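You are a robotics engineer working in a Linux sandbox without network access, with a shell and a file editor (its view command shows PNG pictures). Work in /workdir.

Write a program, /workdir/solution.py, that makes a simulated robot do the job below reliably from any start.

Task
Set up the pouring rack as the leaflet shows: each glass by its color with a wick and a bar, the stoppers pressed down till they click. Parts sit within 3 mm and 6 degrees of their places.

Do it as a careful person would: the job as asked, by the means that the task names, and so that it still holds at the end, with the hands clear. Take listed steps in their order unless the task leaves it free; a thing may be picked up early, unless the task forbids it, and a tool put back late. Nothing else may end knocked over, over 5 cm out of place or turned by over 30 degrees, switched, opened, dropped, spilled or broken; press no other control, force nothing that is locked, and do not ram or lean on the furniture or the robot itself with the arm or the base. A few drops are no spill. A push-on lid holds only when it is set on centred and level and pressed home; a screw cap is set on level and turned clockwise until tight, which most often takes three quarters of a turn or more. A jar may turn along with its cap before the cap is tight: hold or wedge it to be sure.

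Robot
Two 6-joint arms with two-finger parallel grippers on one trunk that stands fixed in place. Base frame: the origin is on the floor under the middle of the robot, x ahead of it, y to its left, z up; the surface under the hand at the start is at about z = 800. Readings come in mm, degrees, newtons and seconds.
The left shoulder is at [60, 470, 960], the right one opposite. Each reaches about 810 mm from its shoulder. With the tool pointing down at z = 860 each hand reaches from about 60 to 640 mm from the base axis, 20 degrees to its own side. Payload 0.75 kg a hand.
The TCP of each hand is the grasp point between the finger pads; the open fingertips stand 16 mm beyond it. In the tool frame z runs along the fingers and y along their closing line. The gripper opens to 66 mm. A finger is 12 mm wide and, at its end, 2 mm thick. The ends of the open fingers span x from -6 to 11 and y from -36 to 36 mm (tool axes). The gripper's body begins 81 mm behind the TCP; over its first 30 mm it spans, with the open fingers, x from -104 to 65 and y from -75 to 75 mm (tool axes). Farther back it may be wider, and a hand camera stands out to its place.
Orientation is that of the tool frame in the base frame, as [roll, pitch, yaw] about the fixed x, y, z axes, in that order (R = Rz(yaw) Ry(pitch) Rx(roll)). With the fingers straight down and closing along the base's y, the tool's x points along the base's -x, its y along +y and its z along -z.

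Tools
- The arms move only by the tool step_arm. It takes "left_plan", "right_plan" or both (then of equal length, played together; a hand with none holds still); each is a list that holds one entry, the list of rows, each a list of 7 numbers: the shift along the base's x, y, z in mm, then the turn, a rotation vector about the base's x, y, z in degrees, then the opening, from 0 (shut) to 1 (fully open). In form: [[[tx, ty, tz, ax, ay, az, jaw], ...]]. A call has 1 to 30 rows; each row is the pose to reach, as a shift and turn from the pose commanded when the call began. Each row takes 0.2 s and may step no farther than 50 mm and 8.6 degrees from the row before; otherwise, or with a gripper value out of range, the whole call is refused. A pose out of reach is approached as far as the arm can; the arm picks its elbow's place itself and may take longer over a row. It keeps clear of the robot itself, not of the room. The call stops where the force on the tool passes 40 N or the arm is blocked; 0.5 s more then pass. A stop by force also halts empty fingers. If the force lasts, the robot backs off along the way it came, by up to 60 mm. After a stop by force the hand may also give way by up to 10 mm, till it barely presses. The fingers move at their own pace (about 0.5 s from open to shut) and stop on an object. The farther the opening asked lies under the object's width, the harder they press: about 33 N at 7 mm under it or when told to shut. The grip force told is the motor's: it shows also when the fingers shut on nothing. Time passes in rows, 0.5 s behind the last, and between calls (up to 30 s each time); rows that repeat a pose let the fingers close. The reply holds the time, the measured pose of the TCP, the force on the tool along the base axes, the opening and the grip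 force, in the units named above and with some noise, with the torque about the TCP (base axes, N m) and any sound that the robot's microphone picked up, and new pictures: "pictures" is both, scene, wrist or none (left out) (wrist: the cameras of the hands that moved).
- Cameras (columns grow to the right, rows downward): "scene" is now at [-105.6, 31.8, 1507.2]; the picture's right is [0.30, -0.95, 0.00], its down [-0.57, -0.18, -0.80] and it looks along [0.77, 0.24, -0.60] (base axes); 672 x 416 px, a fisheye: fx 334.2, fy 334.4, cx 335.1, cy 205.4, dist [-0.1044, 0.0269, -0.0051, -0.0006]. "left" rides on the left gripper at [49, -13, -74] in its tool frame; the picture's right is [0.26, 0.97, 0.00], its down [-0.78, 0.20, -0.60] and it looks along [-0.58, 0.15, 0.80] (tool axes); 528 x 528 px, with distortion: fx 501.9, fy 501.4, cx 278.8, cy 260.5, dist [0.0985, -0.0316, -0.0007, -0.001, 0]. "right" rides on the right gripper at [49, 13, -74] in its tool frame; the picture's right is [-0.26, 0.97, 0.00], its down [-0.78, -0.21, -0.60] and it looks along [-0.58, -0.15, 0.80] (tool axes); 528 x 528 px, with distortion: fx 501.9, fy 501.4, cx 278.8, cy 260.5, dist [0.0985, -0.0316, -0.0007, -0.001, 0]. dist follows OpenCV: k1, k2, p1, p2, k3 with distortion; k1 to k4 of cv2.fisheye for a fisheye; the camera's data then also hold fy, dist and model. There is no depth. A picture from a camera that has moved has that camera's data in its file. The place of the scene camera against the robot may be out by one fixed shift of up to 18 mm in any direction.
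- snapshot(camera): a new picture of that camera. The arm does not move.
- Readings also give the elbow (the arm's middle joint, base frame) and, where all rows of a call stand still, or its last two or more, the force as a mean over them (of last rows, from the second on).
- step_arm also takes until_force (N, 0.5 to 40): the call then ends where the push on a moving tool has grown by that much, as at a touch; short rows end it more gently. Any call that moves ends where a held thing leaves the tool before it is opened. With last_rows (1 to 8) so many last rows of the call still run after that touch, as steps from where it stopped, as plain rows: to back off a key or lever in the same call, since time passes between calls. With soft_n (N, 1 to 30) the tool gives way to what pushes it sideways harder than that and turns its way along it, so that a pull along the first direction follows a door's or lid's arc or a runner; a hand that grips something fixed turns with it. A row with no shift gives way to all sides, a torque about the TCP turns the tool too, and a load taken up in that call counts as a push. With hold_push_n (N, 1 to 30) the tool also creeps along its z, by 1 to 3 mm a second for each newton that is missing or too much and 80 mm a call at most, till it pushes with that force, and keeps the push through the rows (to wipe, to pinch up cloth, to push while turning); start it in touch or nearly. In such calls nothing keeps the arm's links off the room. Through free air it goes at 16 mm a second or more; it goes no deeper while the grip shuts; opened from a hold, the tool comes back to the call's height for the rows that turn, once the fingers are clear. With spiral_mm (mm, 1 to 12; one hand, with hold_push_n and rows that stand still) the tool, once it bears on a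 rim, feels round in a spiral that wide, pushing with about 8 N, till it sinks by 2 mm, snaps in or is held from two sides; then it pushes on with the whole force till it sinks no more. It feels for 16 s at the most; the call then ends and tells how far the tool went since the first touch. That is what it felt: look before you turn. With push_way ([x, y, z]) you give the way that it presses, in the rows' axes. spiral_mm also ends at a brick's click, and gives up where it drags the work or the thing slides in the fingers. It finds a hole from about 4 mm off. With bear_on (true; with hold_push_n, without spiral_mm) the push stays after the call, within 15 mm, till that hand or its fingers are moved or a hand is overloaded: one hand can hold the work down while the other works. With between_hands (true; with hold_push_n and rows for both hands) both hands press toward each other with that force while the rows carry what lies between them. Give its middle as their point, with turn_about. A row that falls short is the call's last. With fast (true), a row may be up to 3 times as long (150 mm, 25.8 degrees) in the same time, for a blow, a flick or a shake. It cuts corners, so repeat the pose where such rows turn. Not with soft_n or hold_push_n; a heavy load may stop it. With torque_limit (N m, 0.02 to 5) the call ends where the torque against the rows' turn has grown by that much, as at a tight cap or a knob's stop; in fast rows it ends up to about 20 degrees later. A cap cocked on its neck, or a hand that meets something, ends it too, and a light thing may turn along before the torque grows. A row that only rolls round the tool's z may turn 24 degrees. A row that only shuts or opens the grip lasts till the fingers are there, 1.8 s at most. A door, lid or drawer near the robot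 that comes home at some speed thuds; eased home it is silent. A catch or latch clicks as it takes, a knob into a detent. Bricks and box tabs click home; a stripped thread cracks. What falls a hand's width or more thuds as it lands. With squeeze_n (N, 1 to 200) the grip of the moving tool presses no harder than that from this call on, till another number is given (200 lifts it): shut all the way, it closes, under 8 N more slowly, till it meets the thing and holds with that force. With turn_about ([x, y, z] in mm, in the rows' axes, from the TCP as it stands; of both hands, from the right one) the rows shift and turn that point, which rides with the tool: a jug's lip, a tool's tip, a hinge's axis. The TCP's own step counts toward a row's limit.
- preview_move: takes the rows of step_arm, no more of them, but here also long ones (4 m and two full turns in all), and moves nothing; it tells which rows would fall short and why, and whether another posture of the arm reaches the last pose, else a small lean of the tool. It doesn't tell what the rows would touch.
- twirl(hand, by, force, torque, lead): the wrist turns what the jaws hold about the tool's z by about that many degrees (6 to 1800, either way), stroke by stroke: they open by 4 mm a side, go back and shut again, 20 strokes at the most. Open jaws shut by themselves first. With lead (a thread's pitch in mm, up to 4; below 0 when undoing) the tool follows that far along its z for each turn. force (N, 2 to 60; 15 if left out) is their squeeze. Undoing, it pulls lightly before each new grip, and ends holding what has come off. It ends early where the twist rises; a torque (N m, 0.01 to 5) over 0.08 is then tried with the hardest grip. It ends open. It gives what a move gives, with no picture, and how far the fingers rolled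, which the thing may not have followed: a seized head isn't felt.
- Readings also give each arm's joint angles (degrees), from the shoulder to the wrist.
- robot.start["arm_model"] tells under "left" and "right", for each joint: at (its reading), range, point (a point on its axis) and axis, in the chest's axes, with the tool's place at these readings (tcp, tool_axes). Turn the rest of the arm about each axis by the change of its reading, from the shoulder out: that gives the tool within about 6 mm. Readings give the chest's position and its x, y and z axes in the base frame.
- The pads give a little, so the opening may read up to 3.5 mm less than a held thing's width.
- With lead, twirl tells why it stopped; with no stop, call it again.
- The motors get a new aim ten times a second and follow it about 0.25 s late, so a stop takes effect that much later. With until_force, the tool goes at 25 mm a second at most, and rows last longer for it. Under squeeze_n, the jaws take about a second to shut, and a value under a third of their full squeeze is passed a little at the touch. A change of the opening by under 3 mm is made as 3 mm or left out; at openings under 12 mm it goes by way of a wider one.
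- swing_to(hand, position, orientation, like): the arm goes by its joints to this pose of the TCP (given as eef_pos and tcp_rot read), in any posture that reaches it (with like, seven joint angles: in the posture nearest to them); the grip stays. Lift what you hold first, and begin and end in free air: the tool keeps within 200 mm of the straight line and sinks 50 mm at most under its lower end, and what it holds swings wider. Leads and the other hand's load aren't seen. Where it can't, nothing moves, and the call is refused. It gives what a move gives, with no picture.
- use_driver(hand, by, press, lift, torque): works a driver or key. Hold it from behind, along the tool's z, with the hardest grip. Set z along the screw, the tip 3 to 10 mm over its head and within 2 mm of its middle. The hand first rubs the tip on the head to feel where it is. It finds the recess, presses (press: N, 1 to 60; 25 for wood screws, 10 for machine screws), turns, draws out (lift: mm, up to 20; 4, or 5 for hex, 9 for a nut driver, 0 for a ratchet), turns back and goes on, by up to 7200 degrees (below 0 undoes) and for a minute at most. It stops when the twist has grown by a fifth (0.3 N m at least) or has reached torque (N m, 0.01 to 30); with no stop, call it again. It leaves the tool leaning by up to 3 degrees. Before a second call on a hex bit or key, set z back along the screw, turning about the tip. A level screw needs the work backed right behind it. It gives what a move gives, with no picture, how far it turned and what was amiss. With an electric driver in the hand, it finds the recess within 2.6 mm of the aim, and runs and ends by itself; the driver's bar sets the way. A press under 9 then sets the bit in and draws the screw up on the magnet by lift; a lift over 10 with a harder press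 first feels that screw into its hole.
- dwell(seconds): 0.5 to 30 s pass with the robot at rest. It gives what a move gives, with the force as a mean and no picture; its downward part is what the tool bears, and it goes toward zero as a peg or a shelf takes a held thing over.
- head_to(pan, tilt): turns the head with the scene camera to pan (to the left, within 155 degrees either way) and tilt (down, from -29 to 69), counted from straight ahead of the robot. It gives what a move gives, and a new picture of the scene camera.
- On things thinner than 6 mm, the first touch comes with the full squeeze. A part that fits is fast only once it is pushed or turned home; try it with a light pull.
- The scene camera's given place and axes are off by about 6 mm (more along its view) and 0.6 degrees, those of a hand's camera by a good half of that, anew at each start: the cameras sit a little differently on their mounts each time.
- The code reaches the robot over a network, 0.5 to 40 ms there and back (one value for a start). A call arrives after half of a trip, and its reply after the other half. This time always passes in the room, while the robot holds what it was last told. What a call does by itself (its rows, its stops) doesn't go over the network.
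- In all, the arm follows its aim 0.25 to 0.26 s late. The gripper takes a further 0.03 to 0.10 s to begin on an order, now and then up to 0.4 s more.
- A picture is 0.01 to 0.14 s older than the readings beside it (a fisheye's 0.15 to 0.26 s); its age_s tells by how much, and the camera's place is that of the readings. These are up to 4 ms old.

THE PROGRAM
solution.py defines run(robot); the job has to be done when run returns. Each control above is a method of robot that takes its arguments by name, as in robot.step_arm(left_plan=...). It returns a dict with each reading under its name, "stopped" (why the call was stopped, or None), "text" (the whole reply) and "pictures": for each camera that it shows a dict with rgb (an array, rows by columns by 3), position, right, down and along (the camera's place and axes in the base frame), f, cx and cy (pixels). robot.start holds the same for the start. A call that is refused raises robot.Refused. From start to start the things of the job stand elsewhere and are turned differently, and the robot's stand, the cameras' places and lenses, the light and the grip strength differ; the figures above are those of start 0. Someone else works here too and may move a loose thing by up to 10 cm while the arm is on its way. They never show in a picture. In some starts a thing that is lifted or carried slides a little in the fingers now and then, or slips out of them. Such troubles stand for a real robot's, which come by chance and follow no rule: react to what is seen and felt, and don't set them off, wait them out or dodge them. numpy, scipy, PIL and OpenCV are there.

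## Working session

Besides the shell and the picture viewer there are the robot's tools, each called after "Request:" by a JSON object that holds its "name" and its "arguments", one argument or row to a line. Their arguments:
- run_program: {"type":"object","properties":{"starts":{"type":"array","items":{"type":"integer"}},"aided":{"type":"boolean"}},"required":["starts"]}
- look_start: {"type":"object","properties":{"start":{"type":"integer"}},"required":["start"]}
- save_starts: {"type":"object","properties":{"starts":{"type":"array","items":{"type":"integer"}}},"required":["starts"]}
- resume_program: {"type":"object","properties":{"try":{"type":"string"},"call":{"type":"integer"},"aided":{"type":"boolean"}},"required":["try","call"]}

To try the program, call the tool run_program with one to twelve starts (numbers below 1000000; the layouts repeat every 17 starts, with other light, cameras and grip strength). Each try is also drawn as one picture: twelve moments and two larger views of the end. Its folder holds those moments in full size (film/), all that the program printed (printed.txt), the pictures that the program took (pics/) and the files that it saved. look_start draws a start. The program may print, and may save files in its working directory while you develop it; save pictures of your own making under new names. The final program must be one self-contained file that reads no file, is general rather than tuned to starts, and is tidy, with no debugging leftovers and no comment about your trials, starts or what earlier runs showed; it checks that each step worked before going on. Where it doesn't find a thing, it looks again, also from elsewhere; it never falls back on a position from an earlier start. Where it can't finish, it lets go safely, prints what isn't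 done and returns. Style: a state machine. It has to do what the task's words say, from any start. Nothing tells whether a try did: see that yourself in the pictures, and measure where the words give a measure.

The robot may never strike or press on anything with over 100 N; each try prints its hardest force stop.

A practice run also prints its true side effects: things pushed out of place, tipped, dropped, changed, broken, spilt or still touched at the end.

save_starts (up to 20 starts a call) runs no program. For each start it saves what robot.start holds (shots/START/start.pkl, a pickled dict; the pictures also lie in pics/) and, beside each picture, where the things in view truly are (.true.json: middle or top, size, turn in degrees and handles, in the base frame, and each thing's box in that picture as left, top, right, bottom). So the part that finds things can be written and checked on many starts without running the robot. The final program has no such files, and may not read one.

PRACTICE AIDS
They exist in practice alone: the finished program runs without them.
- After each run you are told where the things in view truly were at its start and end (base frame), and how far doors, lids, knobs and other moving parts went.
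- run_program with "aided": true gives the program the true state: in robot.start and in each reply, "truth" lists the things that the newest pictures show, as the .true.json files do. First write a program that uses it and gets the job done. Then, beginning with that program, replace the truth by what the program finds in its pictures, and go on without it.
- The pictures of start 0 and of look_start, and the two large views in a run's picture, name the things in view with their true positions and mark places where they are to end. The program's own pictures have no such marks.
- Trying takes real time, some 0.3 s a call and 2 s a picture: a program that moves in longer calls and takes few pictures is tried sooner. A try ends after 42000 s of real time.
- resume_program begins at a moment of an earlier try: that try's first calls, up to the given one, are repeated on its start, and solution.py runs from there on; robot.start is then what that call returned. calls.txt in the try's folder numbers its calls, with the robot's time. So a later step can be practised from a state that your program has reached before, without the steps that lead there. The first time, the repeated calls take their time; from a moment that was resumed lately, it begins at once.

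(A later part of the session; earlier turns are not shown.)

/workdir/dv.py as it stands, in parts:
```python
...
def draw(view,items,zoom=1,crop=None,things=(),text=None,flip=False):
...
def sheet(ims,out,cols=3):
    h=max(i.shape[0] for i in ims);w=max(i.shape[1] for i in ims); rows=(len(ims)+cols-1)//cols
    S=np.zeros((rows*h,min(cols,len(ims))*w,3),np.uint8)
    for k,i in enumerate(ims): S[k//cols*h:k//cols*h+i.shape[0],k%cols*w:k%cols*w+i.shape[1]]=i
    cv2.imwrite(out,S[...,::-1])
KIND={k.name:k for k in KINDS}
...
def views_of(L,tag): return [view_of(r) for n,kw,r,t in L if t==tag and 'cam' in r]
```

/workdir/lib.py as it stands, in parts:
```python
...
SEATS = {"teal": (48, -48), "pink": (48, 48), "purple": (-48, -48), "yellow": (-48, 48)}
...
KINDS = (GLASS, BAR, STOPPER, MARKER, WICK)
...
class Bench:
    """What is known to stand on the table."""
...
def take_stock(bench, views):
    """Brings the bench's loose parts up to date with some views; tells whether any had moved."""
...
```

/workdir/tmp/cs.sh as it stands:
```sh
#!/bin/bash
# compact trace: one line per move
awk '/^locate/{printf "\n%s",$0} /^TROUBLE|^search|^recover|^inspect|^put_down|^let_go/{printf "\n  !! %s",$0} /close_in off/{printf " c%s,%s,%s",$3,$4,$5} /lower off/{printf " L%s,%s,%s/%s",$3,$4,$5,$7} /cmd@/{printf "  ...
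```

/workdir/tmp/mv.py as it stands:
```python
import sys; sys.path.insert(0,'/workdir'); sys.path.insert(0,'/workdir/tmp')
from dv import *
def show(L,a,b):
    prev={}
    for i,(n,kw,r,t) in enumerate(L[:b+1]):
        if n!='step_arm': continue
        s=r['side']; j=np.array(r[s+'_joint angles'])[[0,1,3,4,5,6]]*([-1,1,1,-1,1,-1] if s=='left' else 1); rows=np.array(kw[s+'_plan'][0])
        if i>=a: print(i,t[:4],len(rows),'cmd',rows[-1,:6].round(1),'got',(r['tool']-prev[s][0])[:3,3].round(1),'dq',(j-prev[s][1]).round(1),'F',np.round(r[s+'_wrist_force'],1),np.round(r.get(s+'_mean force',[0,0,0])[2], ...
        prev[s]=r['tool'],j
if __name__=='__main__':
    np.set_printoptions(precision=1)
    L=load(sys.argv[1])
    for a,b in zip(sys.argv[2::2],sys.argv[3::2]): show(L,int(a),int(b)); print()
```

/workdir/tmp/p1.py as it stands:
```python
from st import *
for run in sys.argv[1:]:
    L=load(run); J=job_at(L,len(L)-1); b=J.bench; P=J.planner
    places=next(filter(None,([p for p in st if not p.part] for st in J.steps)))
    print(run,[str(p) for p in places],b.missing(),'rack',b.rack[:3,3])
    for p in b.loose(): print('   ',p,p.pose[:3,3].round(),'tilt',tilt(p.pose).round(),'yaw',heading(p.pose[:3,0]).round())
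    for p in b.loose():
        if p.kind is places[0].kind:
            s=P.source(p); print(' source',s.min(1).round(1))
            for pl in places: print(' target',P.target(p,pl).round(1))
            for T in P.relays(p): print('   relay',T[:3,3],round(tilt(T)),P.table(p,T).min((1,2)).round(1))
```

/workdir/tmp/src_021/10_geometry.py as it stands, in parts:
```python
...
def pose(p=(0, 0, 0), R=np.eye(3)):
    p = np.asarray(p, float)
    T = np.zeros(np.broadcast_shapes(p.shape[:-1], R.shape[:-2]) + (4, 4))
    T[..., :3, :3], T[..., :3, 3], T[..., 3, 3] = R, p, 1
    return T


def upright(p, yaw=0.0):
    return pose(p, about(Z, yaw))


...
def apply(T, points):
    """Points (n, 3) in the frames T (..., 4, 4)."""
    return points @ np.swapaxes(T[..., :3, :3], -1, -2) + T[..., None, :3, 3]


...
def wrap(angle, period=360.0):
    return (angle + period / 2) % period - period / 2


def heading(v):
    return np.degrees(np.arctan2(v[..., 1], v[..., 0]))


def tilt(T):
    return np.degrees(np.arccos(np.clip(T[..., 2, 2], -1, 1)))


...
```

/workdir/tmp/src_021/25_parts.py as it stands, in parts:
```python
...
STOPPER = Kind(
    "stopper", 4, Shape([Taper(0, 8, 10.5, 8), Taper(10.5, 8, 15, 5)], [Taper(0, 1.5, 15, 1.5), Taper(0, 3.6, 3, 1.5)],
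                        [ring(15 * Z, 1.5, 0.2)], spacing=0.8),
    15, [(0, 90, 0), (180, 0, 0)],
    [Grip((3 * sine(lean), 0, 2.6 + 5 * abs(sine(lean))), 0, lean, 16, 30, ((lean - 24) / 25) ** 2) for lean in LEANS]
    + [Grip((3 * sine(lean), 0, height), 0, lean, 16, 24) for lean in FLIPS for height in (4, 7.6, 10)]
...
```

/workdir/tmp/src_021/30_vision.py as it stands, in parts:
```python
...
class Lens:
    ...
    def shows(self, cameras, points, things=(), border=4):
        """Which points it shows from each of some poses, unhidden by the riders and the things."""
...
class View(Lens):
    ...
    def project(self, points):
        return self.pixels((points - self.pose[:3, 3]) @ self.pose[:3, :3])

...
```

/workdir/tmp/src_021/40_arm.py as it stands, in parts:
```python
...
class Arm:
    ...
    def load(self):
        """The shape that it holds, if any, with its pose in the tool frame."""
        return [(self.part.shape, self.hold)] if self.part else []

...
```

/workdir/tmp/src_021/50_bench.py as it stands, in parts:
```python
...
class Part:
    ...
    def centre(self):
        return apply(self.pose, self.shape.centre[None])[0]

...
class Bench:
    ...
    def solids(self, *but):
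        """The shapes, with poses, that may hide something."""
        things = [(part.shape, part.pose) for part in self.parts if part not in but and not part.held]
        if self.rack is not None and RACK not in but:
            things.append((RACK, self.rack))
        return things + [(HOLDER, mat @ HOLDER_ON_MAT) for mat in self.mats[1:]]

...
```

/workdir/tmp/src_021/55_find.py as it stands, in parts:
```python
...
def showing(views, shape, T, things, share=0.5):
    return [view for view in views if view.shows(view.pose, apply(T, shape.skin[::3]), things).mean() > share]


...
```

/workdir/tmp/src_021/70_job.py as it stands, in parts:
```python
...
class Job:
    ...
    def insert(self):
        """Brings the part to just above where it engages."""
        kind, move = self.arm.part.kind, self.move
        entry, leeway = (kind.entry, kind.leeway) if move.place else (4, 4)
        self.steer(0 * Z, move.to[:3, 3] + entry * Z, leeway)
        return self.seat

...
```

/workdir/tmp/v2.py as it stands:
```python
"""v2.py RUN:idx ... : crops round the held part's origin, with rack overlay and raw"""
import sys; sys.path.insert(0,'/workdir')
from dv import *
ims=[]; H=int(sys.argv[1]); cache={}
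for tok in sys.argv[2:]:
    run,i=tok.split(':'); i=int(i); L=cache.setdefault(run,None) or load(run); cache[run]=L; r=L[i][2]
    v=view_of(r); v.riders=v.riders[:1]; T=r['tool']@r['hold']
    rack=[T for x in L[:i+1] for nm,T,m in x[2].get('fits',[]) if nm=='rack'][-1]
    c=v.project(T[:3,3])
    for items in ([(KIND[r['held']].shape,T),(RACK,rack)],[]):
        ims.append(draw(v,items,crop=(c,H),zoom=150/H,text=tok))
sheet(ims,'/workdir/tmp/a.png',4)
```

View /workdir/tmp/a.png

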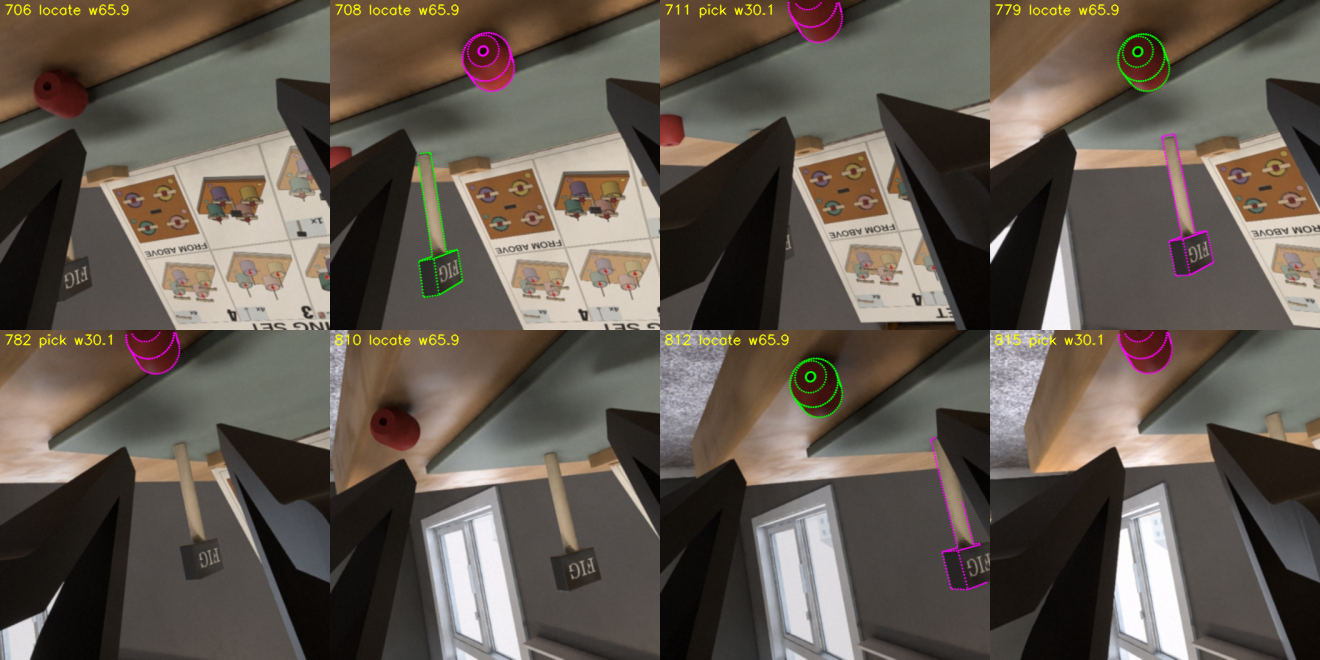

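```bash
cd /workdir && export OMP_NUM_THREADS=1 OPENBLAS_NUM_THREADS=1; python3 - <<'E'
import sys; sys.path.insert(0,'/workdir/tmp')
from st import *
np.set_printoptions(precision=1)
L=load('021_start29')
for i,(n,kw,r,t) in enumerate(L):
    for nm,T,m in r.get('fits',[]):
        if nm=='stopper' and 60<tilt(T)<120 and m>0.55 and i<835: print(i,t,r.get('clock'),apply(T,STOPPER.shape.centre[None])[0],round(heading(T[:2,2])),round(m,2))
    if 'truth' in r and (i in(0,) or 700<i<835):
        print('   T',i,[(np.array(x['centre']),x.get('tilt')) for x in r['truth'] if 'stopper' in x['name'] and x.get('tilt',0)>45])
E
```

```text
   T 0 []
486 locate None [ 331. -347.  807.] 167 0.94
   T 701 []
   T 702 []
   T 703 []
   T 704 []
   T 705 []
   T 706 [(array([ 311., -339.,  807.]), 90)]
   T 707 [(array([ 311., -339.,  807.]), 90)]
708 locate None [ 330.8 -347.5  807.9] 166 0.83
   T 708 [(array([ 311., -339.,  807.]), 90)]
   T 709 [(array([ 311., -339.,  807.]), 90)]
   T 710 [(array([ 311., -339.,  807.]), 90)]
711 pick None [ 330.5 -347.8  807.8] 167 0.63
   T 711 [(array([ 311., -339.,  807.]), 90)]
   T 712 [(array([ 311., -339.,  807.]), 90)]
   T 713 [(array([ 307., -355.,  807.]), 90)]
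   T 714 [(array([ 306., -363.,  807.]), 90)]
   T 715 [(array([ 305., -364.,  807.]), 90)]
   T 716 [(array([ 305., -364.,  807.]), 90)]
   T 717 [(array([ 305., -364.,  807.]), 90)]
   T 718 [(array([ 305., -365.,  807.]), 90)]
   T 719 [(array([ 305., -365.,  807.]), 90)]
   T 720 [(array([ 305., -365.,  807.]), 90)]
   T 721 [(array([ 305., -365.,  807.]), 90)]
   T 722 [(array([ 305., -365.,  807.]), 90)]
   T 723 []
   T 724 []
   T 725 []
   T 726 []
   T 727 []
   T 728 [(array([ 305., -365.,  807.]), 90)]
   T 729 [(array([ 305., -365.,  807.]), 90)]
   T 730 [(array([ 305., -365.,  807.]), 90)]
   T 731 [(array([ 305., -365.,  807.]), 90)]
   T 732 [(array([ 305., -365.,  807.]), 90)]
   T 733 [(array([ 305., -365.,  807.]), 90)]
   T 734 [(array([ 305., -365.,  807.]), 90)]
   T 735 []
   T 736 []
   T 737 []
   T 738 []
   T 739 []
   T 740 []
   T 741 []
   T 742 []
   T 743 []
   T 744 []
   T 745 []
   T 746 []
   T 747 []
   T 748 []
   T 749 []
   T 750 []
   T 751 []
   T 752 []
   T 753 []
   T 754 []
   T 755 []
   T 756 []
   T 757 []
   T 758 []
   T 759 []
   T 760 []
   T 761 []
   T 762 []
   T 763 []
   T 764 []
   T 765 []
   T 766 []
   T 767 []
   T 768 []
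   T 769 []
   T 770 []
   T 771 []
   T 772 []
   T 773 [(array([ 305., -365.,  807.]), 90)]
   T 774 [(array([ 305., -365.,  807.]), 90)]
775 locate None [ 324.7 -372.4  808.1] 149 0.72
775 locate None [ 324.8 -372.5  808. ] 150 0.72
   T 775 [(array([ 305., -365.,  807.]), 90)]
   T 776 [(array([ 305., -365.,  807.]), 90)]
   T 777 [(array([ 305., -365.,  807.]), 90)]
   T 778 [(array([ 305., -365.,  807.]), 90)]
779 locate None [ 325.4 -373.   807.7] 149 0.81
   T 779 [(array([ 305., -365.,  807.]), 90)]
   T 780 [(array([ 305., -365.,  807.]), 90)]
   T 781 [(array([ 305., -365.,  807.]), 90)]
782 pick None [ 325.5 -373.4  807.4] 150 0.68
   T 782 [(array([ 305., -365.,  807.]), 90)]
   T 783 [(array([ 299., -375.,  807.]), 90)]
   T 784 [(array([ 297., -379.,  807.]), 90)]
   T 785 [(array([ 295., -383.,  807.]), 90)]
   T 786 [(array([ 288., -392.,  807.]), 90)]
   T 787 [(array([ 288., -392.,  807.]), 90)]
   T 788 [(array([ 288., -392.,  807.]), 90)]
   T 789 [(array([ 288., -392.,  807.]), 90)]
   T 790 [(array([ 288., -392.,  807.]), 90)]
   T 791 [(array([ 288., -392.,  807.]), 90)]
   T 792 []
   T 793 []
   T 794 [(array([ 288., -392.,  807.]), 90)]
   T 795 [(array([ 288., -392.,  807.]), 90)]
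   T 796 [(array([ 288., -392.,  807.]), 90)]
   T 797 [(array([ 288., -392.,  807.]), 90)]
   T 798 [(array([ 288., -392.,  807.]), 90)]
   T 799 [(array([ 288., -392.,  807.]), 90)]
   T 800 [(array([ 288., -392.,  807.]), 90)]
   T 801 [(array([ 288., -392.,  807.]), 90)]
   T 802 [(array([ 288., -392.,  807.]), 90)]
   T 803 [(array([ 288., -392.,  807.]), 90)]
   T 804 [(array([ 288., -392.,  807.]), 90)]
   T 805 [(array([ 288., -392.,  807.]), 90)]
   T 806 [(array([ 288., -392.,  807.]), 90)]
807 locate None [ 308.1 -400.2  809. ] 131 0.63
807 locate None [ 308.1 -400.2  809. ] 131 0.62
   T 807 [(array([ 288., -392.,  807.]), 90)]
   T 808 [(array([ 288., -392.,  807.]), 90)]
   T 809 [(array([ 288., -392.,  807.]), 90)]
   T 810 [(array([ 288., -392.,  807.]), 90)]
   T 811 [(array([ 288., -392.,  807.]), 90)]
812 locate None [ 308.1 -399.8  807.7] 131 0.81
   T 812 [(array([ 288., -392.,  807.]), 90)]
   T 813 [(array([ 288., -392.,  807.]), 90)]
   T 814 [(array([ 288., -392.,  807.]), 90)]
815 pick None [ 308.5 -400.4  807.6] 131 0.62
   T 815 [(array([ 288., -392.,  807.]), 90)]
   T 816 [(array([ 288., -392.,  807.]), 90)]
   T 817 [(array([ 287., -391.,  808.]), 102)]
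   T 818 [(array([ 288., -392.,  808.]), 96)]
   T 819 [(array([ 288., -393.,  807.]), 90)]
   T 820 [(array([ 288., -393.,  807.]), 90)]
   T 821 [(array([ 288., -393.,  807.]), 90)]
   T 822 [(array([ 288., -393.,  807.]), 90)]
   T 823 [(array([ 288., -393.,  807.]), 90)]
824 locate None [ 309.1 -401.7  807.3] 133 0.79
   T 824 [(array([ 288., -393.,  807.]), 90)]
   T 825 [(array([ 288., -393.,  807.]), 90)]
   T 826 [(array([ 288., -393.,  807.]), 90)]
827 pick None [ 309.2 -401.3  807.6] 133 0.78
   T 827 [(array([ 288., -393.,  807.]), 90)]
   T 828 [(array([ 288., -393.,  807.]), 89)]
   T 829 [(array([ 291., -396.,  807.]), 90)]
   T 830 [(array([ 291., -396.,  807.]), 90)]
   T 831 [(array([ 291., -396.,  807.]), 90)]
   T 832 [(array([ 291., -395.,  807.]), 90)]
   T 833 [(array([ 290., -398.,  841.]), 90)]
   T 834 [(array([ 290., -398.,  841.]), 90)]
```

```bash
cd /workdir && export OMP_NUM_THREADS=1 OPENBLAS_NUM_THREADS=1; bash tmp/cs.sh runs/021_start28 | sed -n '/stopper/,$p' | cut -c1-200; python3 tmp/p1.py 021_start28 | cut -c1-200 | head -40; cat > tmp/t1.py <<'E'
"""t1.py RUN name a b: truth changes of things"""
from st import *
L=load(sys.argv[1]); prev=[]
for i,(n,kw,r,t) in enumerate(L):
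    if 'truth' in r and int(sys.argv[3])<=i<=int(sys.argv[4]):
        for x in r['truth']:
            if sys.argv[2] in x['name']:
                c=np.array(x['centre'])
                if not any(norm(c-p)<2.5 for p in prev): print(i,t,x['name'],c,'tilt',x.get('tilt'),'yaw',x.get('yaw'))
                prev.append(c)
E
python3 tmp/t1.py 021_start28 stopper 0 560; bash tmp/cs.sh runs/021_start26 | grep -A3 " wick" | cut -c1-200 | head -24
```

```text
@696 stopper right lean 24 tilt 2.0 to stopper c0.4,-0.8,0.2 c-0.2,-0.3,-0.3 L0.3,-0.7,0.5/0.4 c1.2,0.2,0.5 L-0.2,0.3,-2.0/0.7 snap14.23 V0.59/0.58:-0.0,-0.7,0.1,-0.4,-1.9,-0.0
@742 stopper right lean 24 to stopper c-0.4,0.1,-0.1 c0.8,-0.2,1.0 L0.2,0.7,0.7/0.1 c-0.9,0.1,-0.2 L-0.8,-1.3,-2.3/1.0 snap14.15 V0.72/0.70:0.2,0.8,0.9,-0.3,1.2,-0.0
@789 stopper right lean 24 tilt 6.0 to stopper c0.1,0.6,-0.2 c0.4,0.4,2.0 L1.6,0.6,1.4/-0.3 c-0.2,-0.6,-0.3 L-0.4,-1.7,-2.4/3.5 snap23.13 V0.73/0.71:-0.7,0.9,1.0,-0.3,0.9,0.0
021_start28 ['stopper of the pink seat'] Counter() rack [389.26 -34.34 800.  ]
    stopper [ 308. -313.  814.] tilt 179.0 yaw 21.0
    marker [ 310. -268.  799.] tilt 1.0 yaw 126.0
 source [[inf inf inf inf inf inf inf inf inf inf inf inf inf inf inf inf inf inf inf inf inf inf inf]
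 [inf inf inf inf inf inf inf inf inf 1.9 4.2 inf inf inf inf inf inf inf 2.  4.6 inf inf inf]]
 target [[ 9.7  6.2  4.3  inf  3.1  1.5  1.7  1.9  2.7  inf  inf  inf  inf  inf  inf  inf  inf  inf  inf  inf  inf  inf  inf]
 [10.5  6.2  5.1  inf  inf  1.5  1.8  2.1  3.2  inf  inf  inf  inf  inf  inf  inf  inf  inf  inf  inf  inf  inf  inf]]
   relay [340. 120. 808.] 0 [1.1 1.9]
   relay [332.5 120.  816. ] 90 [1.1 inf]
   relay [334.7 114.7 816. ] 90 [ 1. inf]
   relay [340.  112.5 816. ] 90 [ 1. inf]
   relay [345.3 114.7 816. ] 90 [ 1. inf]
   relay [347.5 120.  816. ] 90 [1.1 inf]
   relay [345.3 125.3 816. ] 90 [ 1. inf]
   relay [340.  127.5 816. ] 90 [ 1. inf]
   relay [334.7 125.3 816. ] 90 [ 1. inf]
   relay [380. 120. 808.] 0 [1.2 inf]
   relay [372.5 120.  816. ] 90 [1.1 inf]
   relay [374.7 114.7 816. ] 90 [1.1 inf]
   relay [380.  112.5 816. ] 90 [ 1. inf]
   relay [385.3 114.7 816. ] 90 [ 1. inf]
   relay [387.5 120.  816. ] 90 [1.1 inf]
   relay [385.3 125.3 816. ] 90 [1.1 inf]
   relay [380.  127.5 816. ] 90 [ 1. inf]
   relay [374.7 125.3 816. ] 90 [ 1. inf]
   relay [360. 150. 808.] 0 [1.1 inf]
   relay [352.5 150.  816. ] 90 [ 1. inf]
   relay [354.7 144.7 816. ] 90 [ 1. inf]
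   relay [360.  142.5 816. ] 90 [ 1. inf]
   relay [365.3 144.7 816. ] 90 [1.  3.8]
   relay [367.5 150.  816. ] 90 [ 1. inf]
   relay [365.3 155.3 816. ] 90 [ 1. inf]
   relay [360.  157.5 816. ] 90 [ 1. inf]
   relay [354.7 155.3 816. ] 90 [1.  3.9]
   relay [420. 110. 808.] 0 [1.2 inf]
   relay [412.5 110.  816. ] 90 [1.2 inf]
   relay [414.7 104.7 816. ] 90 [ 1. inf]
   relay [420.  102.5 816. ] 90 [ 1. inf]
   relay [425.3 104.7 816. ] 90 [ 1. inf]
   relay [427.5 110.  816. ] 90 [1.2 inf]
0  wick stopper [ 345. -222.  815.] tilt 0 yaw 70.0
0  wick stopper [ 320. -317.  807.] tilt 0 yaw -169.0
35 calibrate wick stopper [ 416. -388.  815.] tilt 0 yaw 159.0
89 survey wick stopper [ 316. -478.  807.] tilt 0 yaw -108.0
@272 wick right lean 24 to wick c-0.7,0.7,-0.1 c-0.0,0.6,-0.1 L0.2,-0.2,-0.0/0.8 V0.88/0.88:0.1,0.1,-0.8,0.2,0.2,-0.0
@306 wick left lean 12 tilt 9.0 to 340.  40. 800.
  !! search@313
@324 wick left lean -15 to wick c0.5,-0.1,0.3 c0.5,-2.7,-1.8 c0.1,0.4,0.1 L-0.5,1.3,-2.9/2.9 V0.87/0.85:0.2,-0.6,-0.8,-0.2,-0.4,0.0
@364 wick left lean 12 to 340.  40. 800. c0.5,0.4,-0.1 c-0.1,0.4,-0.2 L-0.6,0.7,-1.0/2.9
@390 wick right lean 12 to wick c0.6,0.8,1.6 c-0.6,1.3,1.2 c-0.6,-0.4,-0.5 L0.1,-0.5,-0.7/1.7 V0.84/0.83:-0.3,0.2,-0.3,-0.1,0.2,-0.0
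@430 wick left lean -90 tilt 88.0 to 330.  31. 818. c-0.1,0.3,0.2
  !! TROUBLE pick 444 the fingers shut to 0.0 mm on the wick
  !! recover@444
@446 wick left lean 90 tilt 88.0 to 330.  31. 818.
  !! search@455
@466 wick left lean 12 to 340.  40. 800. c0.6,0.8,-0.0 c1.2,1.8,-1.6 L1.2,4.9,-5.3/6.7
@494 wick right lean 12 to wick c-0.9,0.8,0.1 c0.5,1.6,0.3 c-0.4,0.7,-0.2 L-0.8,0.2,-0.3/1.2 V0.75/0.75:0.5,-0.4,0.2,-0.2,-0.1,0.0
@536 bar right lean 12 tilt 2.0 to bar c-0.3,-0.3,-0.2 c0.7,-0.2,0.5 L0.2,0.0,0.3/-0.1 c-0.3,-0.7,-0.8 L1.3,-0.3,-0.6/0.3 V0.93/0.92:-1.4,0.1,-0.1,0.0,-0.7,-0.1
@580 bar right lean 24 tilt 2.0 to bar c-0.5,-1.2,-0.6 c-0.5,-0.0,-1.5 L-0.2,0.1,0.4/0.1 c-0.5,0.2,0.6 L-1.3,-0.3,-1.5/0.6 V0.88/0.84:0.8,0.3,-0.1,0.1,-0.8,0.3
@626 bar right lean 12 tilt 2.0 to bar c-0.1,-0.9,-0.5 c0.1,0.1,-0.0 L0.2,-0.5,-0.0/0.1 c1.0,0.8,0.9 L-0.7,-0.1,-1.1/0.2 V0.85/0.85:0.6,0.5,1.6,0.3,-1.9,0.6
```

```bash
cd /workdir && export OMP_NUM_THREADS=1 OPENBLAS_NUM_THREADS=1; python3 - <<'E'
import sys; sys.path.insert(0,'/workdir/tmp')
from st import *
np.set_printoptions(precision=1)
L=load('021_start26'); prev=[]
for i,(n,kw,r,t) in enumerate(L[:500]):
    for x in r.get('truth',[]):
        if x['name'].strip().startswith('wick') and 'bar' not in x['name'] and 'stop' not in x['name']:
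            c=np.array(x['centre'])
            if c[2]<866 and not any(norm(c-p)<2.5 for p in prev): print(i,t,x['name'],c,'tilt',x.get('tilt'))
            prev.append(c)
for i in (100,306,313,324,364,390,430,446,466):
    B=[r['bench'] for n,kw,r,t in L[:i+1] if 'bench' in r][-1]
    print(i,[(T[:3,3].round().tolist(),round(tilt(T))) for (k,T,s),p in zip(B['parts'],B['placed']) if not p and k=='wick'])
print(B['rack'][:3,3],[t for t in L[0][2]['truth'] if 'rack' in t['name']][0]['centre'])
E
python3 tmp/mv.py 021_start26 481 494; python3 tmp/v.py 021_start26 430-444,484-494 4 330
```

```text
100 [([358.0, 183.0, 809.0], 0), ([356.0, 339.0, 810.0], 1), ([465.0, 397.0, 802.0], 9), ([360.0, 106.0, 810.0], 0)]
306 [([358.0, 183.0, 809.0], 0), ([356.0, 339.0, 810.0], 1), ([465.0, 397.0, 802.0], 9)]
313 [([358.0, 183.0, 809.0], 0), ([356.0, 339.0, 810.0], 1)]
324 [([358.0, 183.0, 809.0], 0), ([355.0, 340.0, 809.0], 1), ([509.0, 385.0, 806.0], 88)]
364 [([358.0, 183.0, 809.0], 0), ([509.0, 385.0, 810.0], 88)]
390 [([341.0, 39.0, 801.0], 1), ([509.0, 385.0, 814.0], 88)]
430 [([509.0, 385.0, 815.0], 88)]
446 [([509.0, 385.0, 815.0], 88)]
466 [([357.0, 262.0, 809.0], 1)]
[424.8 -78.1 800. ] [429.0, -88.0, 814.0]
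481 inse 20 cmd [   3.8 -109.7   -7.9  -10.8   -1.7   90.1] got [   7.  -105.8   -3.7] dq [ -5.2  10.1 -15.1 -10.3  -1.2 -91.8] F [-4.   4.1  0.4] 0 z 934.5  
482 inse 22 cmd [ -17.2 -105.3   -0.7   -5.7   16.7   88.4] got [ -16.1 -105.7   -4.1] dq [ -5.6   9.9 -14.4 -10.4  -1.9 -92.7] F [-2.   2.5  0.4] -0.1 z 930.4  
483 inse 5 cmd [ -5.5  -0.4 -24.2   0.6   0.3  -0.5] got [ -5.5  -3.9 -19.6] dq [-0.7  1.2  1.8 -0.3 -2.8  0.3] F [0.5 0.7 2.2] 1.5 z 910.7  
484 inse 3 cmd [ 2.2  2.1 -6.5  0.   0.   0. ] got [-0.3  0.4 -7.1] dq [ 0.   0.3  0.9 -0.1 -1.   0.5] F [-0.3 -0.1  1.4] 1.8 z 903.7  
485 inse 3 cmd [ 1.8  1.4 -2.7  0.   0.   0. ] got [ 0.4  0.2 -2.3] dq [ 0.1  0.2  0.1 -0.1 -0.3  0.4] F [1.  0.1 1.5] 1.6 z 901.4  
486 inse 3 cmd [ 1.7  1.3 -2.5  0.   0.   0. ] got [ 0.7  0.  -0.9] dq [ 0.1  0.   0.2 -0.3 -0.4  0.4] F [ 0.7 -1.5  6.9] 6.7 z 900.4  
488 seat 3 cmd [ 1.7  2.4 -2.8  0.   0.   0. ] got [ 0.1 -0.2 -0.1] dq [ 0.1 -0.1  0.4 -0.3 -0.5  0.5] F [ 0.4 -3.  10. ] 10.2 z 900.3  
489 seat 3 cmd [ 1.5  3.3 -5.5  0.   0.   0. ] got [-0.4 -0.1 -0.2] dq [ 0.1 -0.5  0.9 -0.4 -1.1  0.7] F [-0.7 -2.4 13.3] 13.4 z 900.1  
490 seat 4 cmd [ 1.4 -2.4  7.5 -0.9 -0.6  0. ] got [0.1 0.3 0.1] dq [ 0.1  0.   0.1 -0.2 -0.1  0.3] F [-1.7 -1.3  6.4] 6.6 z 900.2  
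492 rele 3 cmd [0. 0. 0. 0. 0. 0.] got [ 6.3  6.  -2.7] dq [0.8 0.1 0.2 0.5 0.  0. ] F [-0.4  0.   1.4] 2.0 z 897.5  
493 rele 7 cmd [ 1.  -0.1 60.2 -1.1 -1.1  0.1] got [-0.4  1.8 42.7] dq [ 0.  -2.4 -4.5  0.8  7.2 -1.5] F [ 0.3 -0.6 -2.2] -2.4 z 940.2  
494 rele 3 cmd [0. 0. 0. 0. 0. 0.] got [ 0.3 -0.3  2.1] dq [ 0.   0.  -0.4  0.   0.4 -0.2] F [ 0.5 -0.4 -2.5] -2.2 z 942.3  
```

View /workdir/tmp/a.png

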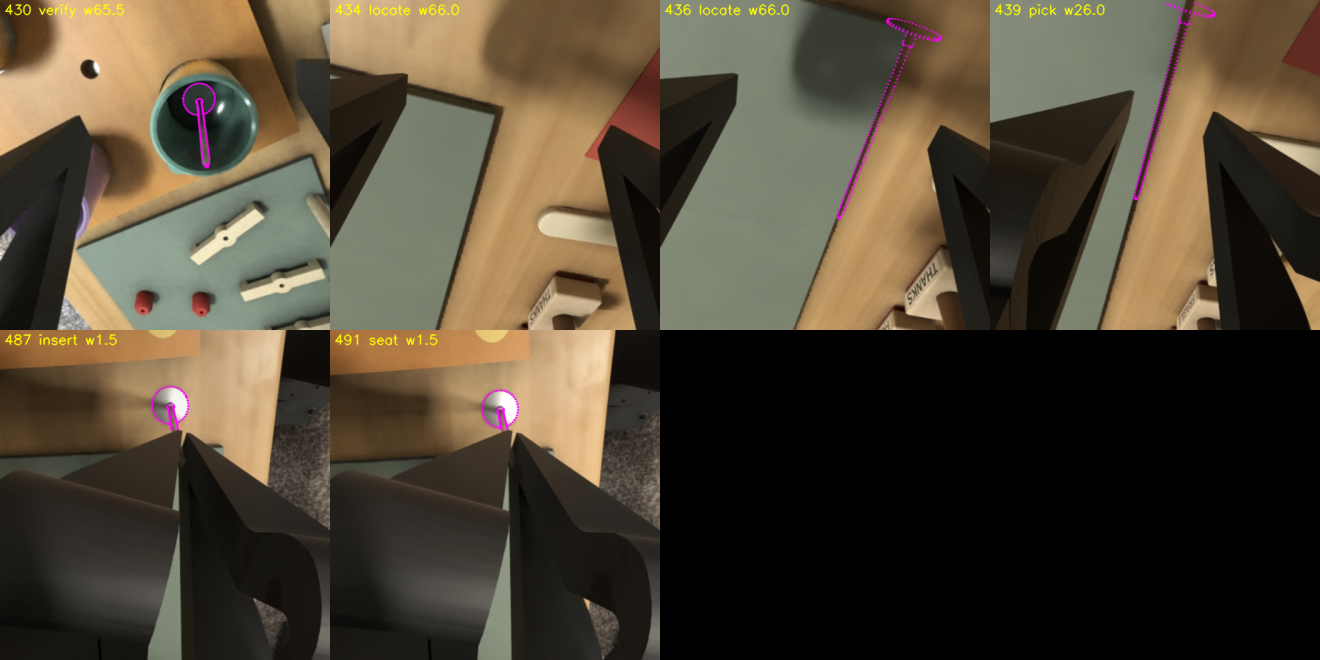

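```bash
cd /workdir && export OMP_NUM_THREADS=1 OPENBLAS_NUM_THREADS=1
python3 - <<'E'
import sys; sys.path.insert(0,'/workdir/tmp')
from st import *
L=load('021_start24')
print(L[-1][2].keys()); 
for t in L[-1][2]['truth']: print(t)
E
cat runs/021_start24/printed.txt | tail -5; ls runs/021_start24/pics | tail -3
```

```text
dict_keys(['stopped', 'text', 'clock', 'left_eef_pos', 'left_tcp_rot', 'left_wrist_force', 'left_mean force', 'left_wrist_torque', 'left_grip_width', 'left_grasp_force', 'left_joint angles', 'left_elbow', 'right_eef_pos', 'right_tcp_rot', 'right_wrist_force', 'right_mean force', 'right_wrist_torque', 'right_grip_width', 'right_grasp_force', 'right_joint angles', 'right_elbow', "right joints allow a turn about the tool's z of", 'chest position', 'chest axes', 'head pan, tilt', 'truth', 'pictures', 'tool', 'side', 'bench', 'cal'])
{'name': 'pouring rack', 'centre': [435.0, -130.0, 814.0], 'size': [190.0, 190.0, 28.0], 'yaw': -91.0, 'tilt': 0, 'foot_top_z': [800.0, 828.0]}
{'name': 'pink votive glass', 'centre': [483.0, -83.0, 849.0], 'size': [50.0, 50.0, 65.0], 'yaw': 119.0, 'tilt': 0, 'foot_top_z': [816.0, 881.0]}
{'name': 'votive wick', 'centre': [389.0, -81.0, 871.0], 'size': [20.0, 20.0, 99.0], 'yaw': 146.0, 'tilt': 0, 'foot_top_z': [822.0, 921.0]}
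{'name': 'wick bar', 'centre': [384.0, -175.0, 882.0], 'size': [68.0, 16.0, 12.0], 'yaw': -89.0, 'tilt': 0, 'foot_top_z': [876.0, 888.0]}
{'name': 'teal votive glass', 'centre': [483.0, -180.0, 849.0], 'size': [50.0, 50.0, 65.0], 'yaw': 149.0, 'tilt': 0, 'foot_top_z': [816.0, 881.0]}
{'name': 'votive wick', 'centre': [384.0, -176.0, 872.0], 'size': [20.0, 20.0, 99.0], 'yaw': 155.0, 'tilt': 0, 'foot_top_z': [822.0, 921.0]}
{'name': 'wick bar', 'centre': [483.0, -180.0, 882.0], 'size': [68.0, 16.0, 12.0], 'yaw': 88.0, 'tilt': 0, 'foot_top_z': [876.0, 888.0]}
{'name': 'yellow votive glass', 'centre': [389.0, -82.0, 849.0], 'size': [50.0, 50.0, 65.0], 'yaw': -147.0, 'tilt': 0, 'foot_top_z': [816.0, 881.0]}
{'name': 'votive wick', 'centre': [483.0, -180.0, 871.0], 'size': [20.0, 20.0, 99.0], 'yaw': 134.0, 'tilt': 0, 'foot_top_z': [822.0, 921.0]}
{'name': 'wick bar', 'centre': [484.0, -82.0, 882.0], 'size': [68.0, 16.0, 12.0], 'yaw': -91.0, 'tilt': 0, 'foot_top_z': [876.0, 888.0]}
{'name': 'purple votive glass', 'centre': [385.0, -176.0, 849.0], 'size': [50.0, 50.0, 65.0], 'yaw': -21.0, 'tilt': 0, 'foot_top_z': [816.0, 881.0]}
{'name': 'wick bar', 'centre': [388.0, -81.0, 882.0], 'size': [68.0, 16.0, 12.0], 'yaw': 88.0, 'tilt': 0, 'foot_top_z': [876.0, 888.0]}
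{'name': 'scent marker', 'centre': [435.0, -130.0, 865.0], 'size': [34.0, 12.0, 99.0], 'yaw': -91.0, 'tilt': 0, 'foot_top_z': [816.0, 915.0]}
{'name': 'wick stopper', 'centre': [483.0, -180.0, 896.0], 'size': [16.0, 16.0, 15.0], 'yaw': -174.0, 'tilt': 0, 'foot_top_z': [888.0, 903.0]}
{'name': 'wick stopper', 'centre': [384.0, -175.0, 896.0], 'size': [16.0, 16.0, 15.0], 'yaw': 126.0, 'tilt': 0, 'foot_top_z': [888.0, 903.0]}
{'name': 'wick stopper', 'centre': [389.0, -81.0, 896.0], 'size': [16.0, 16.0, 15.0], 'yaw': 40.0, 'tilt': 0, 'foot_top_z': [888.0, 903.0]}
seat: the right arm stopped: stopped in row 3 (right hand): it sank and bears again, or is held from two sides; the commanded pose is now the measured one
seat: the right arm stopped: stopped in row 3 (right hand): it sank and bears again, or is held from two sides; the commanded pose is now the measured one
seat: the right arm stopped: stopped in row 3 (right hand): it sank and bears again, or is held from two sides; the commanded pose is now the measured one
The rack is set up.
calls 1039 cpu 84
996_right.png
998_right.json
998_right.png
```

```bash
cd /workdir && export OMP_NUM_THREADS=1 OPENBLAS_NUM_THREADS=1; cat > tmp/fe.py <<'E'
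"""fe.py RUNS: last true lateral errors against the rack (and the glass)"""
from st import *
tot={}
for run in sys.argv[1:]:
    L=load(run); last={}; rack=None
    for n,kw,r,t in L:
        for x in r.get('truth',[]):
            if x['name']=='pouring rack': rack=x
        if rack is None: continue
        T=upright(rack['centre'],rack['yaw'])
        for x in r.get('truth',[]):
            k=x['name'].split()[-1]
            if k not in KIND: continue
            p=apply(inv(T),np.array([x['centre']]))[0]; s=tuple(np.sign(p[:2])*48*(k!='marker'))
            if norm(p[:2]-s)<12: last[k,s]=(p[:2]-s,p[2]+14,x['tilt'],wrap(x['yaw']-rack['yaw'],180))
    out=run[-2:]+' '
    for k in ('glass','wick','bar','stopper','marker'):
        e=[(norm(v[0]),norm(v[0]-last.get(('glass',s),v)[0]),v) for (kk,s),v in last.items() if kk==k]
        tot.setdefault(k,[]).extend(x[:2] for x in e)
        out+=f' {k[0]}:'+','.join('%.1f'%a+('/%.1f'%b if k in('bar','stopper') else '')+(f'y{v[3]:.0f}' if k in('bar','marker') and abs(v[3])>2 else '')+(f't{v[2]}' if v[2]>2 else '') for a,b,v in e)
    print(out)
print({k:np.sqrt(np.mean(np.square(v),0)).round(2).tolist() for k,v in tot.items() if v})
E
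python3 tmp/fe.py 021_start{19,20,22,24,25,26,27,28,29,31,32,33}
```

```text
19  g:2.0,1.2,0.2,0.8 w:1.8,0.2,1.2,0.9 b:0.9/1.4,1.8/1.0,0.2/1.4,1.2/1.4 s:1.8/1.0,0.9/1.4,0.2/1.4,1.2/1.4 m:0.0
20  g:0.7,0.8,0.7,0.7 w:0.7,0.7,0.8,0.8 b:0.8/0.0,0.7/1.4,1.6/1.0,0.8/1.0 s:0.7/1.4,0.8/1.0,0.7/0.0,0.8/0.0 m:1.4
22  g:1.0,0.0,1.0,1.0 w:1.4,0.0,1.0,1.0 b:2.0/1.0,1.0/1.4,2.0/1.0,1.0/1.0 s:1.4/1.0,1.0/0.0,0.0/0.0,1.0/0.0 m:1.0
24  g:0.8,1.4,1.4,1.6 w:1.2,1.2,1.4,2.5 b:3.1/1.4,1.4/0.0,0.9/1.4,0.2/1.4 s:1.2/1.0,1.2/1.0,3.1/1.4,1.4/0.0 m:0.0
25  g:1.0,0.8,1.9,0.5 w:0.8,1.0,0.5,1.4 b:0.5/0.0,0.8/1.0,1.4/1.0,0.5/1.0 s:1.0/1.0,1.7/1.4,1.9/1.4,0.5/1.4 m:2.0
26  g:0.7,0.8,0.6,0.8 w:0.8,1.7,0.6,0.6 b:0.6/0.0,0.8/1.0,1.5/2.2,1.7/1.0 s:0.7/0.0,0.6/0.0,1.7/1.0,0.6/1.4 m:1.0
27  g:0.9,1.3,1.5,0.6 w:0.9,1.3,1.7,1.6 b:0.9/1.4,0.9/1.0,0.6/0.0,1.3/1.0 s:1.3/0.0,0.9/1.0,1.7/1.0,1.6/1.0 m:0.0
28  g:1.6,0.7,0.7,1.5 w:1.5,0.8,0.6,1.6 b:0.6/1.0,1.6/1.0,1.5/1.0,2.5/1.4 s:1.6/1.0,0.6/1.0,0.8/1.0 m:
29  g:0.5,1.9,0.5,1.4 w:1.0,1.3,1.5,0.7 b:2.7/1.0,0.5/0.0,0.8/1.0,2.1/1.0 s:1.5/1.4,0.7/1.0,1.3/1.0,0.7/1.0 m:0.0
31  g:0.9,0.5,0.5,0.5 w:0.5,0.9,1.3,0.5 b:1.3/1.4,1.5/1.4,0.9/1.0,0.5/0.0 s:0.9/1.0,1.3/1.0,0.5/1.0,0.5/0.0 m:1.0
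32  g:0.0,1.4,1.0,1.4 w:0.0,1.4,2.2,1.0 b:1.0/1.0,2.2/1.0,1.0/1.0,2.0/1.0 s:1.0/1.0,0.0/0.0,1.4/0.0,2.2/1.4 m:1.0
33  g:1.0,1.0,0.0,0.0 w:1.0,1.0,1.0,0.0 b:1.0/0.0,1.0/1.0,1.0/1.0,0.0/1.0 s:1.0/1.0,1.0/1.4,1.0/0.0,0.0/0.0 m:
{'glass': [1.04, 0.0], 'wick': [1.15, 0.97], 'bar': [1.35, 1.08], 'stopper': [1.2, 0.98], 'marker': [1.0, 0.0]}
```

```bash
cd /workdir && export OMP_NUM_THREADS=1 OPENBLAS_NUM_THREADS=1; cat > tmp/b1.py <<'E'
"""b1.py RUNS: survey benchmark; merits of true and false candidates"""
from st import *
import lib,io
from multiprocessing import Pool
np.set_printoptions(precision=0)
def scene(run):
    L=load(run); i=max(i for i,x in enumerate(L) if x[3]=='survey'); B=L[i][2]['bench']
    b=Bench(); b.rack,b.mats,b.leaflet=B['rack'],B['mats'],B['leaflet']
    views=views_of(L,'survey'); truth=[]; rack=[x for x in L[0][2]['truth'] if x['name']=='pouring rack'][0]
    G=b.rack@inv(upright([*rack['centre'][:2],800],rack['yaw']+round((heading(b.rack[:3,0])-rack['yaw'])/90)*90))
    for n,kw,r,t in L[:i+1]:
        if t=='survey':
            for x in r.get('truth',[]):
                k=x['name'].split()[-1]
                if k in KIND:
                    c=apply(G,np.array([x['centre']]))[0]
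                    if not any(kk==k and norm(c-cc)<6 for kk,cc,_ in truth): truth.append((k,c,x['tilt']))
    b.dots={s:np.ones(3) for s in SEATS}
    return b,views,truth
def one(run):
    b,views,truth=scene(run); cand=[]; _bf=lib.best_fit
    def bf(bench,kind,T,seen,things):
        T,sure=_bf(bench,kind,T,seen,things); cand.append((kind,T,sure,len(seen))); return T,sure
    lib.best_fit=bf; t=time.process_time(); take_stock(b,views); lib.best_fit=_bf
    def true(kind,T): return [x for x in truth if x[0]==kind.name and norm((x[1]-apply(T,kind.shape.centre[None])[0])[:2])<12]
    out=f'{run[2:]} {len(views)}v {time.process_time()-t:.0f}s'
    for kind in KINDS:
        got=[(p,[c for c in cand if c[1] is p.pose][0]) for p in b.parts if p.kind is kind]
        good=[c[2] for p,c in got if true(kind,p.pose)]; bad=[c[2] for c in cand if c[0] is kind and not true(kind,c[1])]
        out+=f' | {kind.name[0]} {min(good,default=0):.2f} {max(bad,default=0):.2f}'
        for p,c in got:
            if not true(kind,p.pose): out+=f' FALSE{p.centre}t{tilt(p.pose):.0f}v{c[3]}'
            elif kind is STOPPER and abs(tilt(p.pose)-true(kind,p.pose)[0][2])>30: out+=f' TILT{tilt(p.pose):.0f}'
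        if len(good)<kind.count: out+=f' MISS{kind.count-len(good)}'
    return out
if __name__=='__main__':
    with Pool(2) as P:
        for o in P.imap(one,sys.argv[1:]): print(o,flush=True)
E
time python3 tmp/b1.py 021_start{19,20,22,24,25,26,27,28,29,31,32,33} 019_start{1,13,2,4,6,7} 2>&1 | tail -22
```

```text
1_start19 19v 15s | g 0.87 0.00 | b 0.84 0.00 | s 1.09 0.00 | m 1.00 0.00 | w 0.81 0.26
1_start20 17v 15s | g 0.91 0.00 | b 0.77 0.00 | s 0.82 0.00 | m 0.94 0.00 | w 0.89 0.33
1_start22 17v 15s | g 0.83 0.00 | b 0.75 0.00 | s 0.68 0.00 TILT99 | m 0.99 0.00 | w 0.64 0.84 FALSE[485. 272. 856.]t12v2 MISS1
1_start24 17v 15s | g 0.83 0.00 | b 0.81 0.00 | s 0.87 0.00 | m 1.02 0.00 | w 0.88 0.40
1_start25 19v 17s | g 0.86 0.00 | b 0.84 0.00 | s 1.08 0.00 | m 1.03 0.00 | w 0.82 0.46
1_start26 17v 14s | g 0.90 0.00 | b 0.76 0.00 | s 0.96 0.00 | m 0.96 0.00 | w 0.83 0.64 FALSE[469. 404. 851.]t9v2 MISS1
1_start27 18v 15s | g 0.87 0.00 | b 0.81 0.00 | s 0.86 0.00 | m 0.99 0.27 | w 0.77 0.31
1_start28 17v 29s | g 0.82 0.00 | b 0.75 0.52 MISS2 | s 0.75 0.00 TILT175 | m 0.84 0.37 | w 0.80 0.31
1_start29 18v 16s | g 0.88 0.00 | b 0.80 0.00 | s 0.90 0.00 | m 1.02 0.00 | w 0.81 0.24
1_start31 18v 17s | g 0.90 0.00 | b 0.80 0.00 | s 1.05 0.00 | m 1.01 0.00 | w 0.81 0.44
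1_start32 16v 13s | g 0.82 0.00 | b 0.75 0.00 | s 0.78 1.07 FALSE[ 327. -498.  808.]t1v3 MISS1 | m 0.91 0.00 | w 0.75 0.27
1_start33 17v 29s | g 0.89 0.00 | b 0.83 0.00 | s 1.05 0.00 | m 0.00 0.66 FALSE[225. 276. 800.]t87v4 MISS1 | w 0.82 0.43
9_start1 18v 17s | g 0.88 0.00 | b 0.74 0.00 | s 0.96 0.00 | m 0.92 0.00 | w 0.78 0.34
9_start13 18v 15s | g 0.87 0.00 | b 0.81 0.00 | s 0.81 0.00 TILT178 | m 0.86 0.00 | w 0.84 0.27
9_start2 19v 18s | g 0.81 0.00 | b 0.64 0.00 | s 0.90 0.00 | m 0.93 0.00 | w 0.78 0.38
9_start4 17v 17s | g 0.78 0.00 | b 0.76 0.00 | s 0.88 0.00 | m 0.99 0.00 | w 0.87 0.41
9_start6 18v 17s | g 0.87 0.00 | b 0.74 0.00 | s 0.88 0.00 | m 0.91 0.00 | w 0.78 0.41
9_start7 18v 15s | g 0.80 0.00 | b 0.81 0.00 | s 0.89 0.00 | m 1.00 0.00 | w 0.82 0.20
real	2m41.870s
user	5m15.974s
sys	0m2.160s
```

```bash
cd /workdir && export OMP_NUM_THREADS=1 OPENBLAS_NUM_THREADS=1; cat > tmp/b2.py <<'E'
"""b2.py RUN:kind ...: pictures of false and missed parts"""
from b1 import *
def one(tok):
    run,k=tok.split(':'); b,views,truth=scene(run); take_stock(b,views); kind=KIND[k]; ims=[]; H=int(kind.shape.size*1.8)+10
    got=[p for p in b.parts if p.kind is kind]; tr=[x for x in truth if x[0]==k]
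    for p in got:
        m=[x for x in tr if norm((x[1]-p.centre)[:2])<12]
        if not m or abs(m[0][2]-tilt(p.pose))>30:
            for v in showing(views,kind.shape,p.pose,b.solids(p))[:3]: ims.append(draw(v,[(kind.shape,p.pose)],crop=(v.project(p.centre),H),things=b.solids(p),zoom=120/H,text=run[-2:]+' false'))
    for x in tr:
        if not any(norm((x[1]-p.centre)[:2])<12 for p in got):
            T=pose(x[1]-kind.shape.centre); print(tok,'missed',x,'shown',[round(v.shows(v.pose,apply(T,kind.shape.skin),b.solids()).mean(),2) for v in views if v.shows(v.pose,apply(T,kind.shape.skin)).mean()>0.1])
            for v in showing(views,kind.shape,T,(),0.3)[:3]: ims.append(draw(v,[],crop=(v.project(x[1]),H),zoom=120/H,text=run[-2:]+' missed'))
    return ims
if __name__=='__main__':
    with Pool(2) as P: sheet(sum(P.map(one,sys.argv[1:],1),[]),'/workdir/tmp/a.png',6)
E
python3 tmp/b2.py 021_start22:wick 021_start26:wick 021_start28:bar 021_start28:stopper 021_start22:stopper 019_start13:stopper 021_start32:stopper
```

```text
021_start22:wick missed ('wick', array([392., 360., 857.]), 0) shown [np.float64(1.0), np.float64(0.27), np.float64(1.0), np.float64(1.0), np.float64(0.1), np.float64(0.56)]
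021_start26:wick missed ('wick', array([358., 261., 857.]), 0) shown [np.float64(1.0), np.float64(1.0), np.float64(0.25), np.float64(1.0), np.float64(0.75), np.float64(0.66)]
021_start28:bar missed ('bar', array([ 448., -275.,  814.]), 0) shown [np.float64(1.0), np.float64(1.0), np.float64(0.23), np.float64(1.0), np.float64(0.91), np.float64(1.0)]
021_start28:bar missed ('bar', array([ 473., -317.,  814.]), 0) shown [np.float64(1.0), np.float64(1.0), np.float64(0.49), np.float64(1.0), np.float64(0.63), np.float64(0.28)]
```

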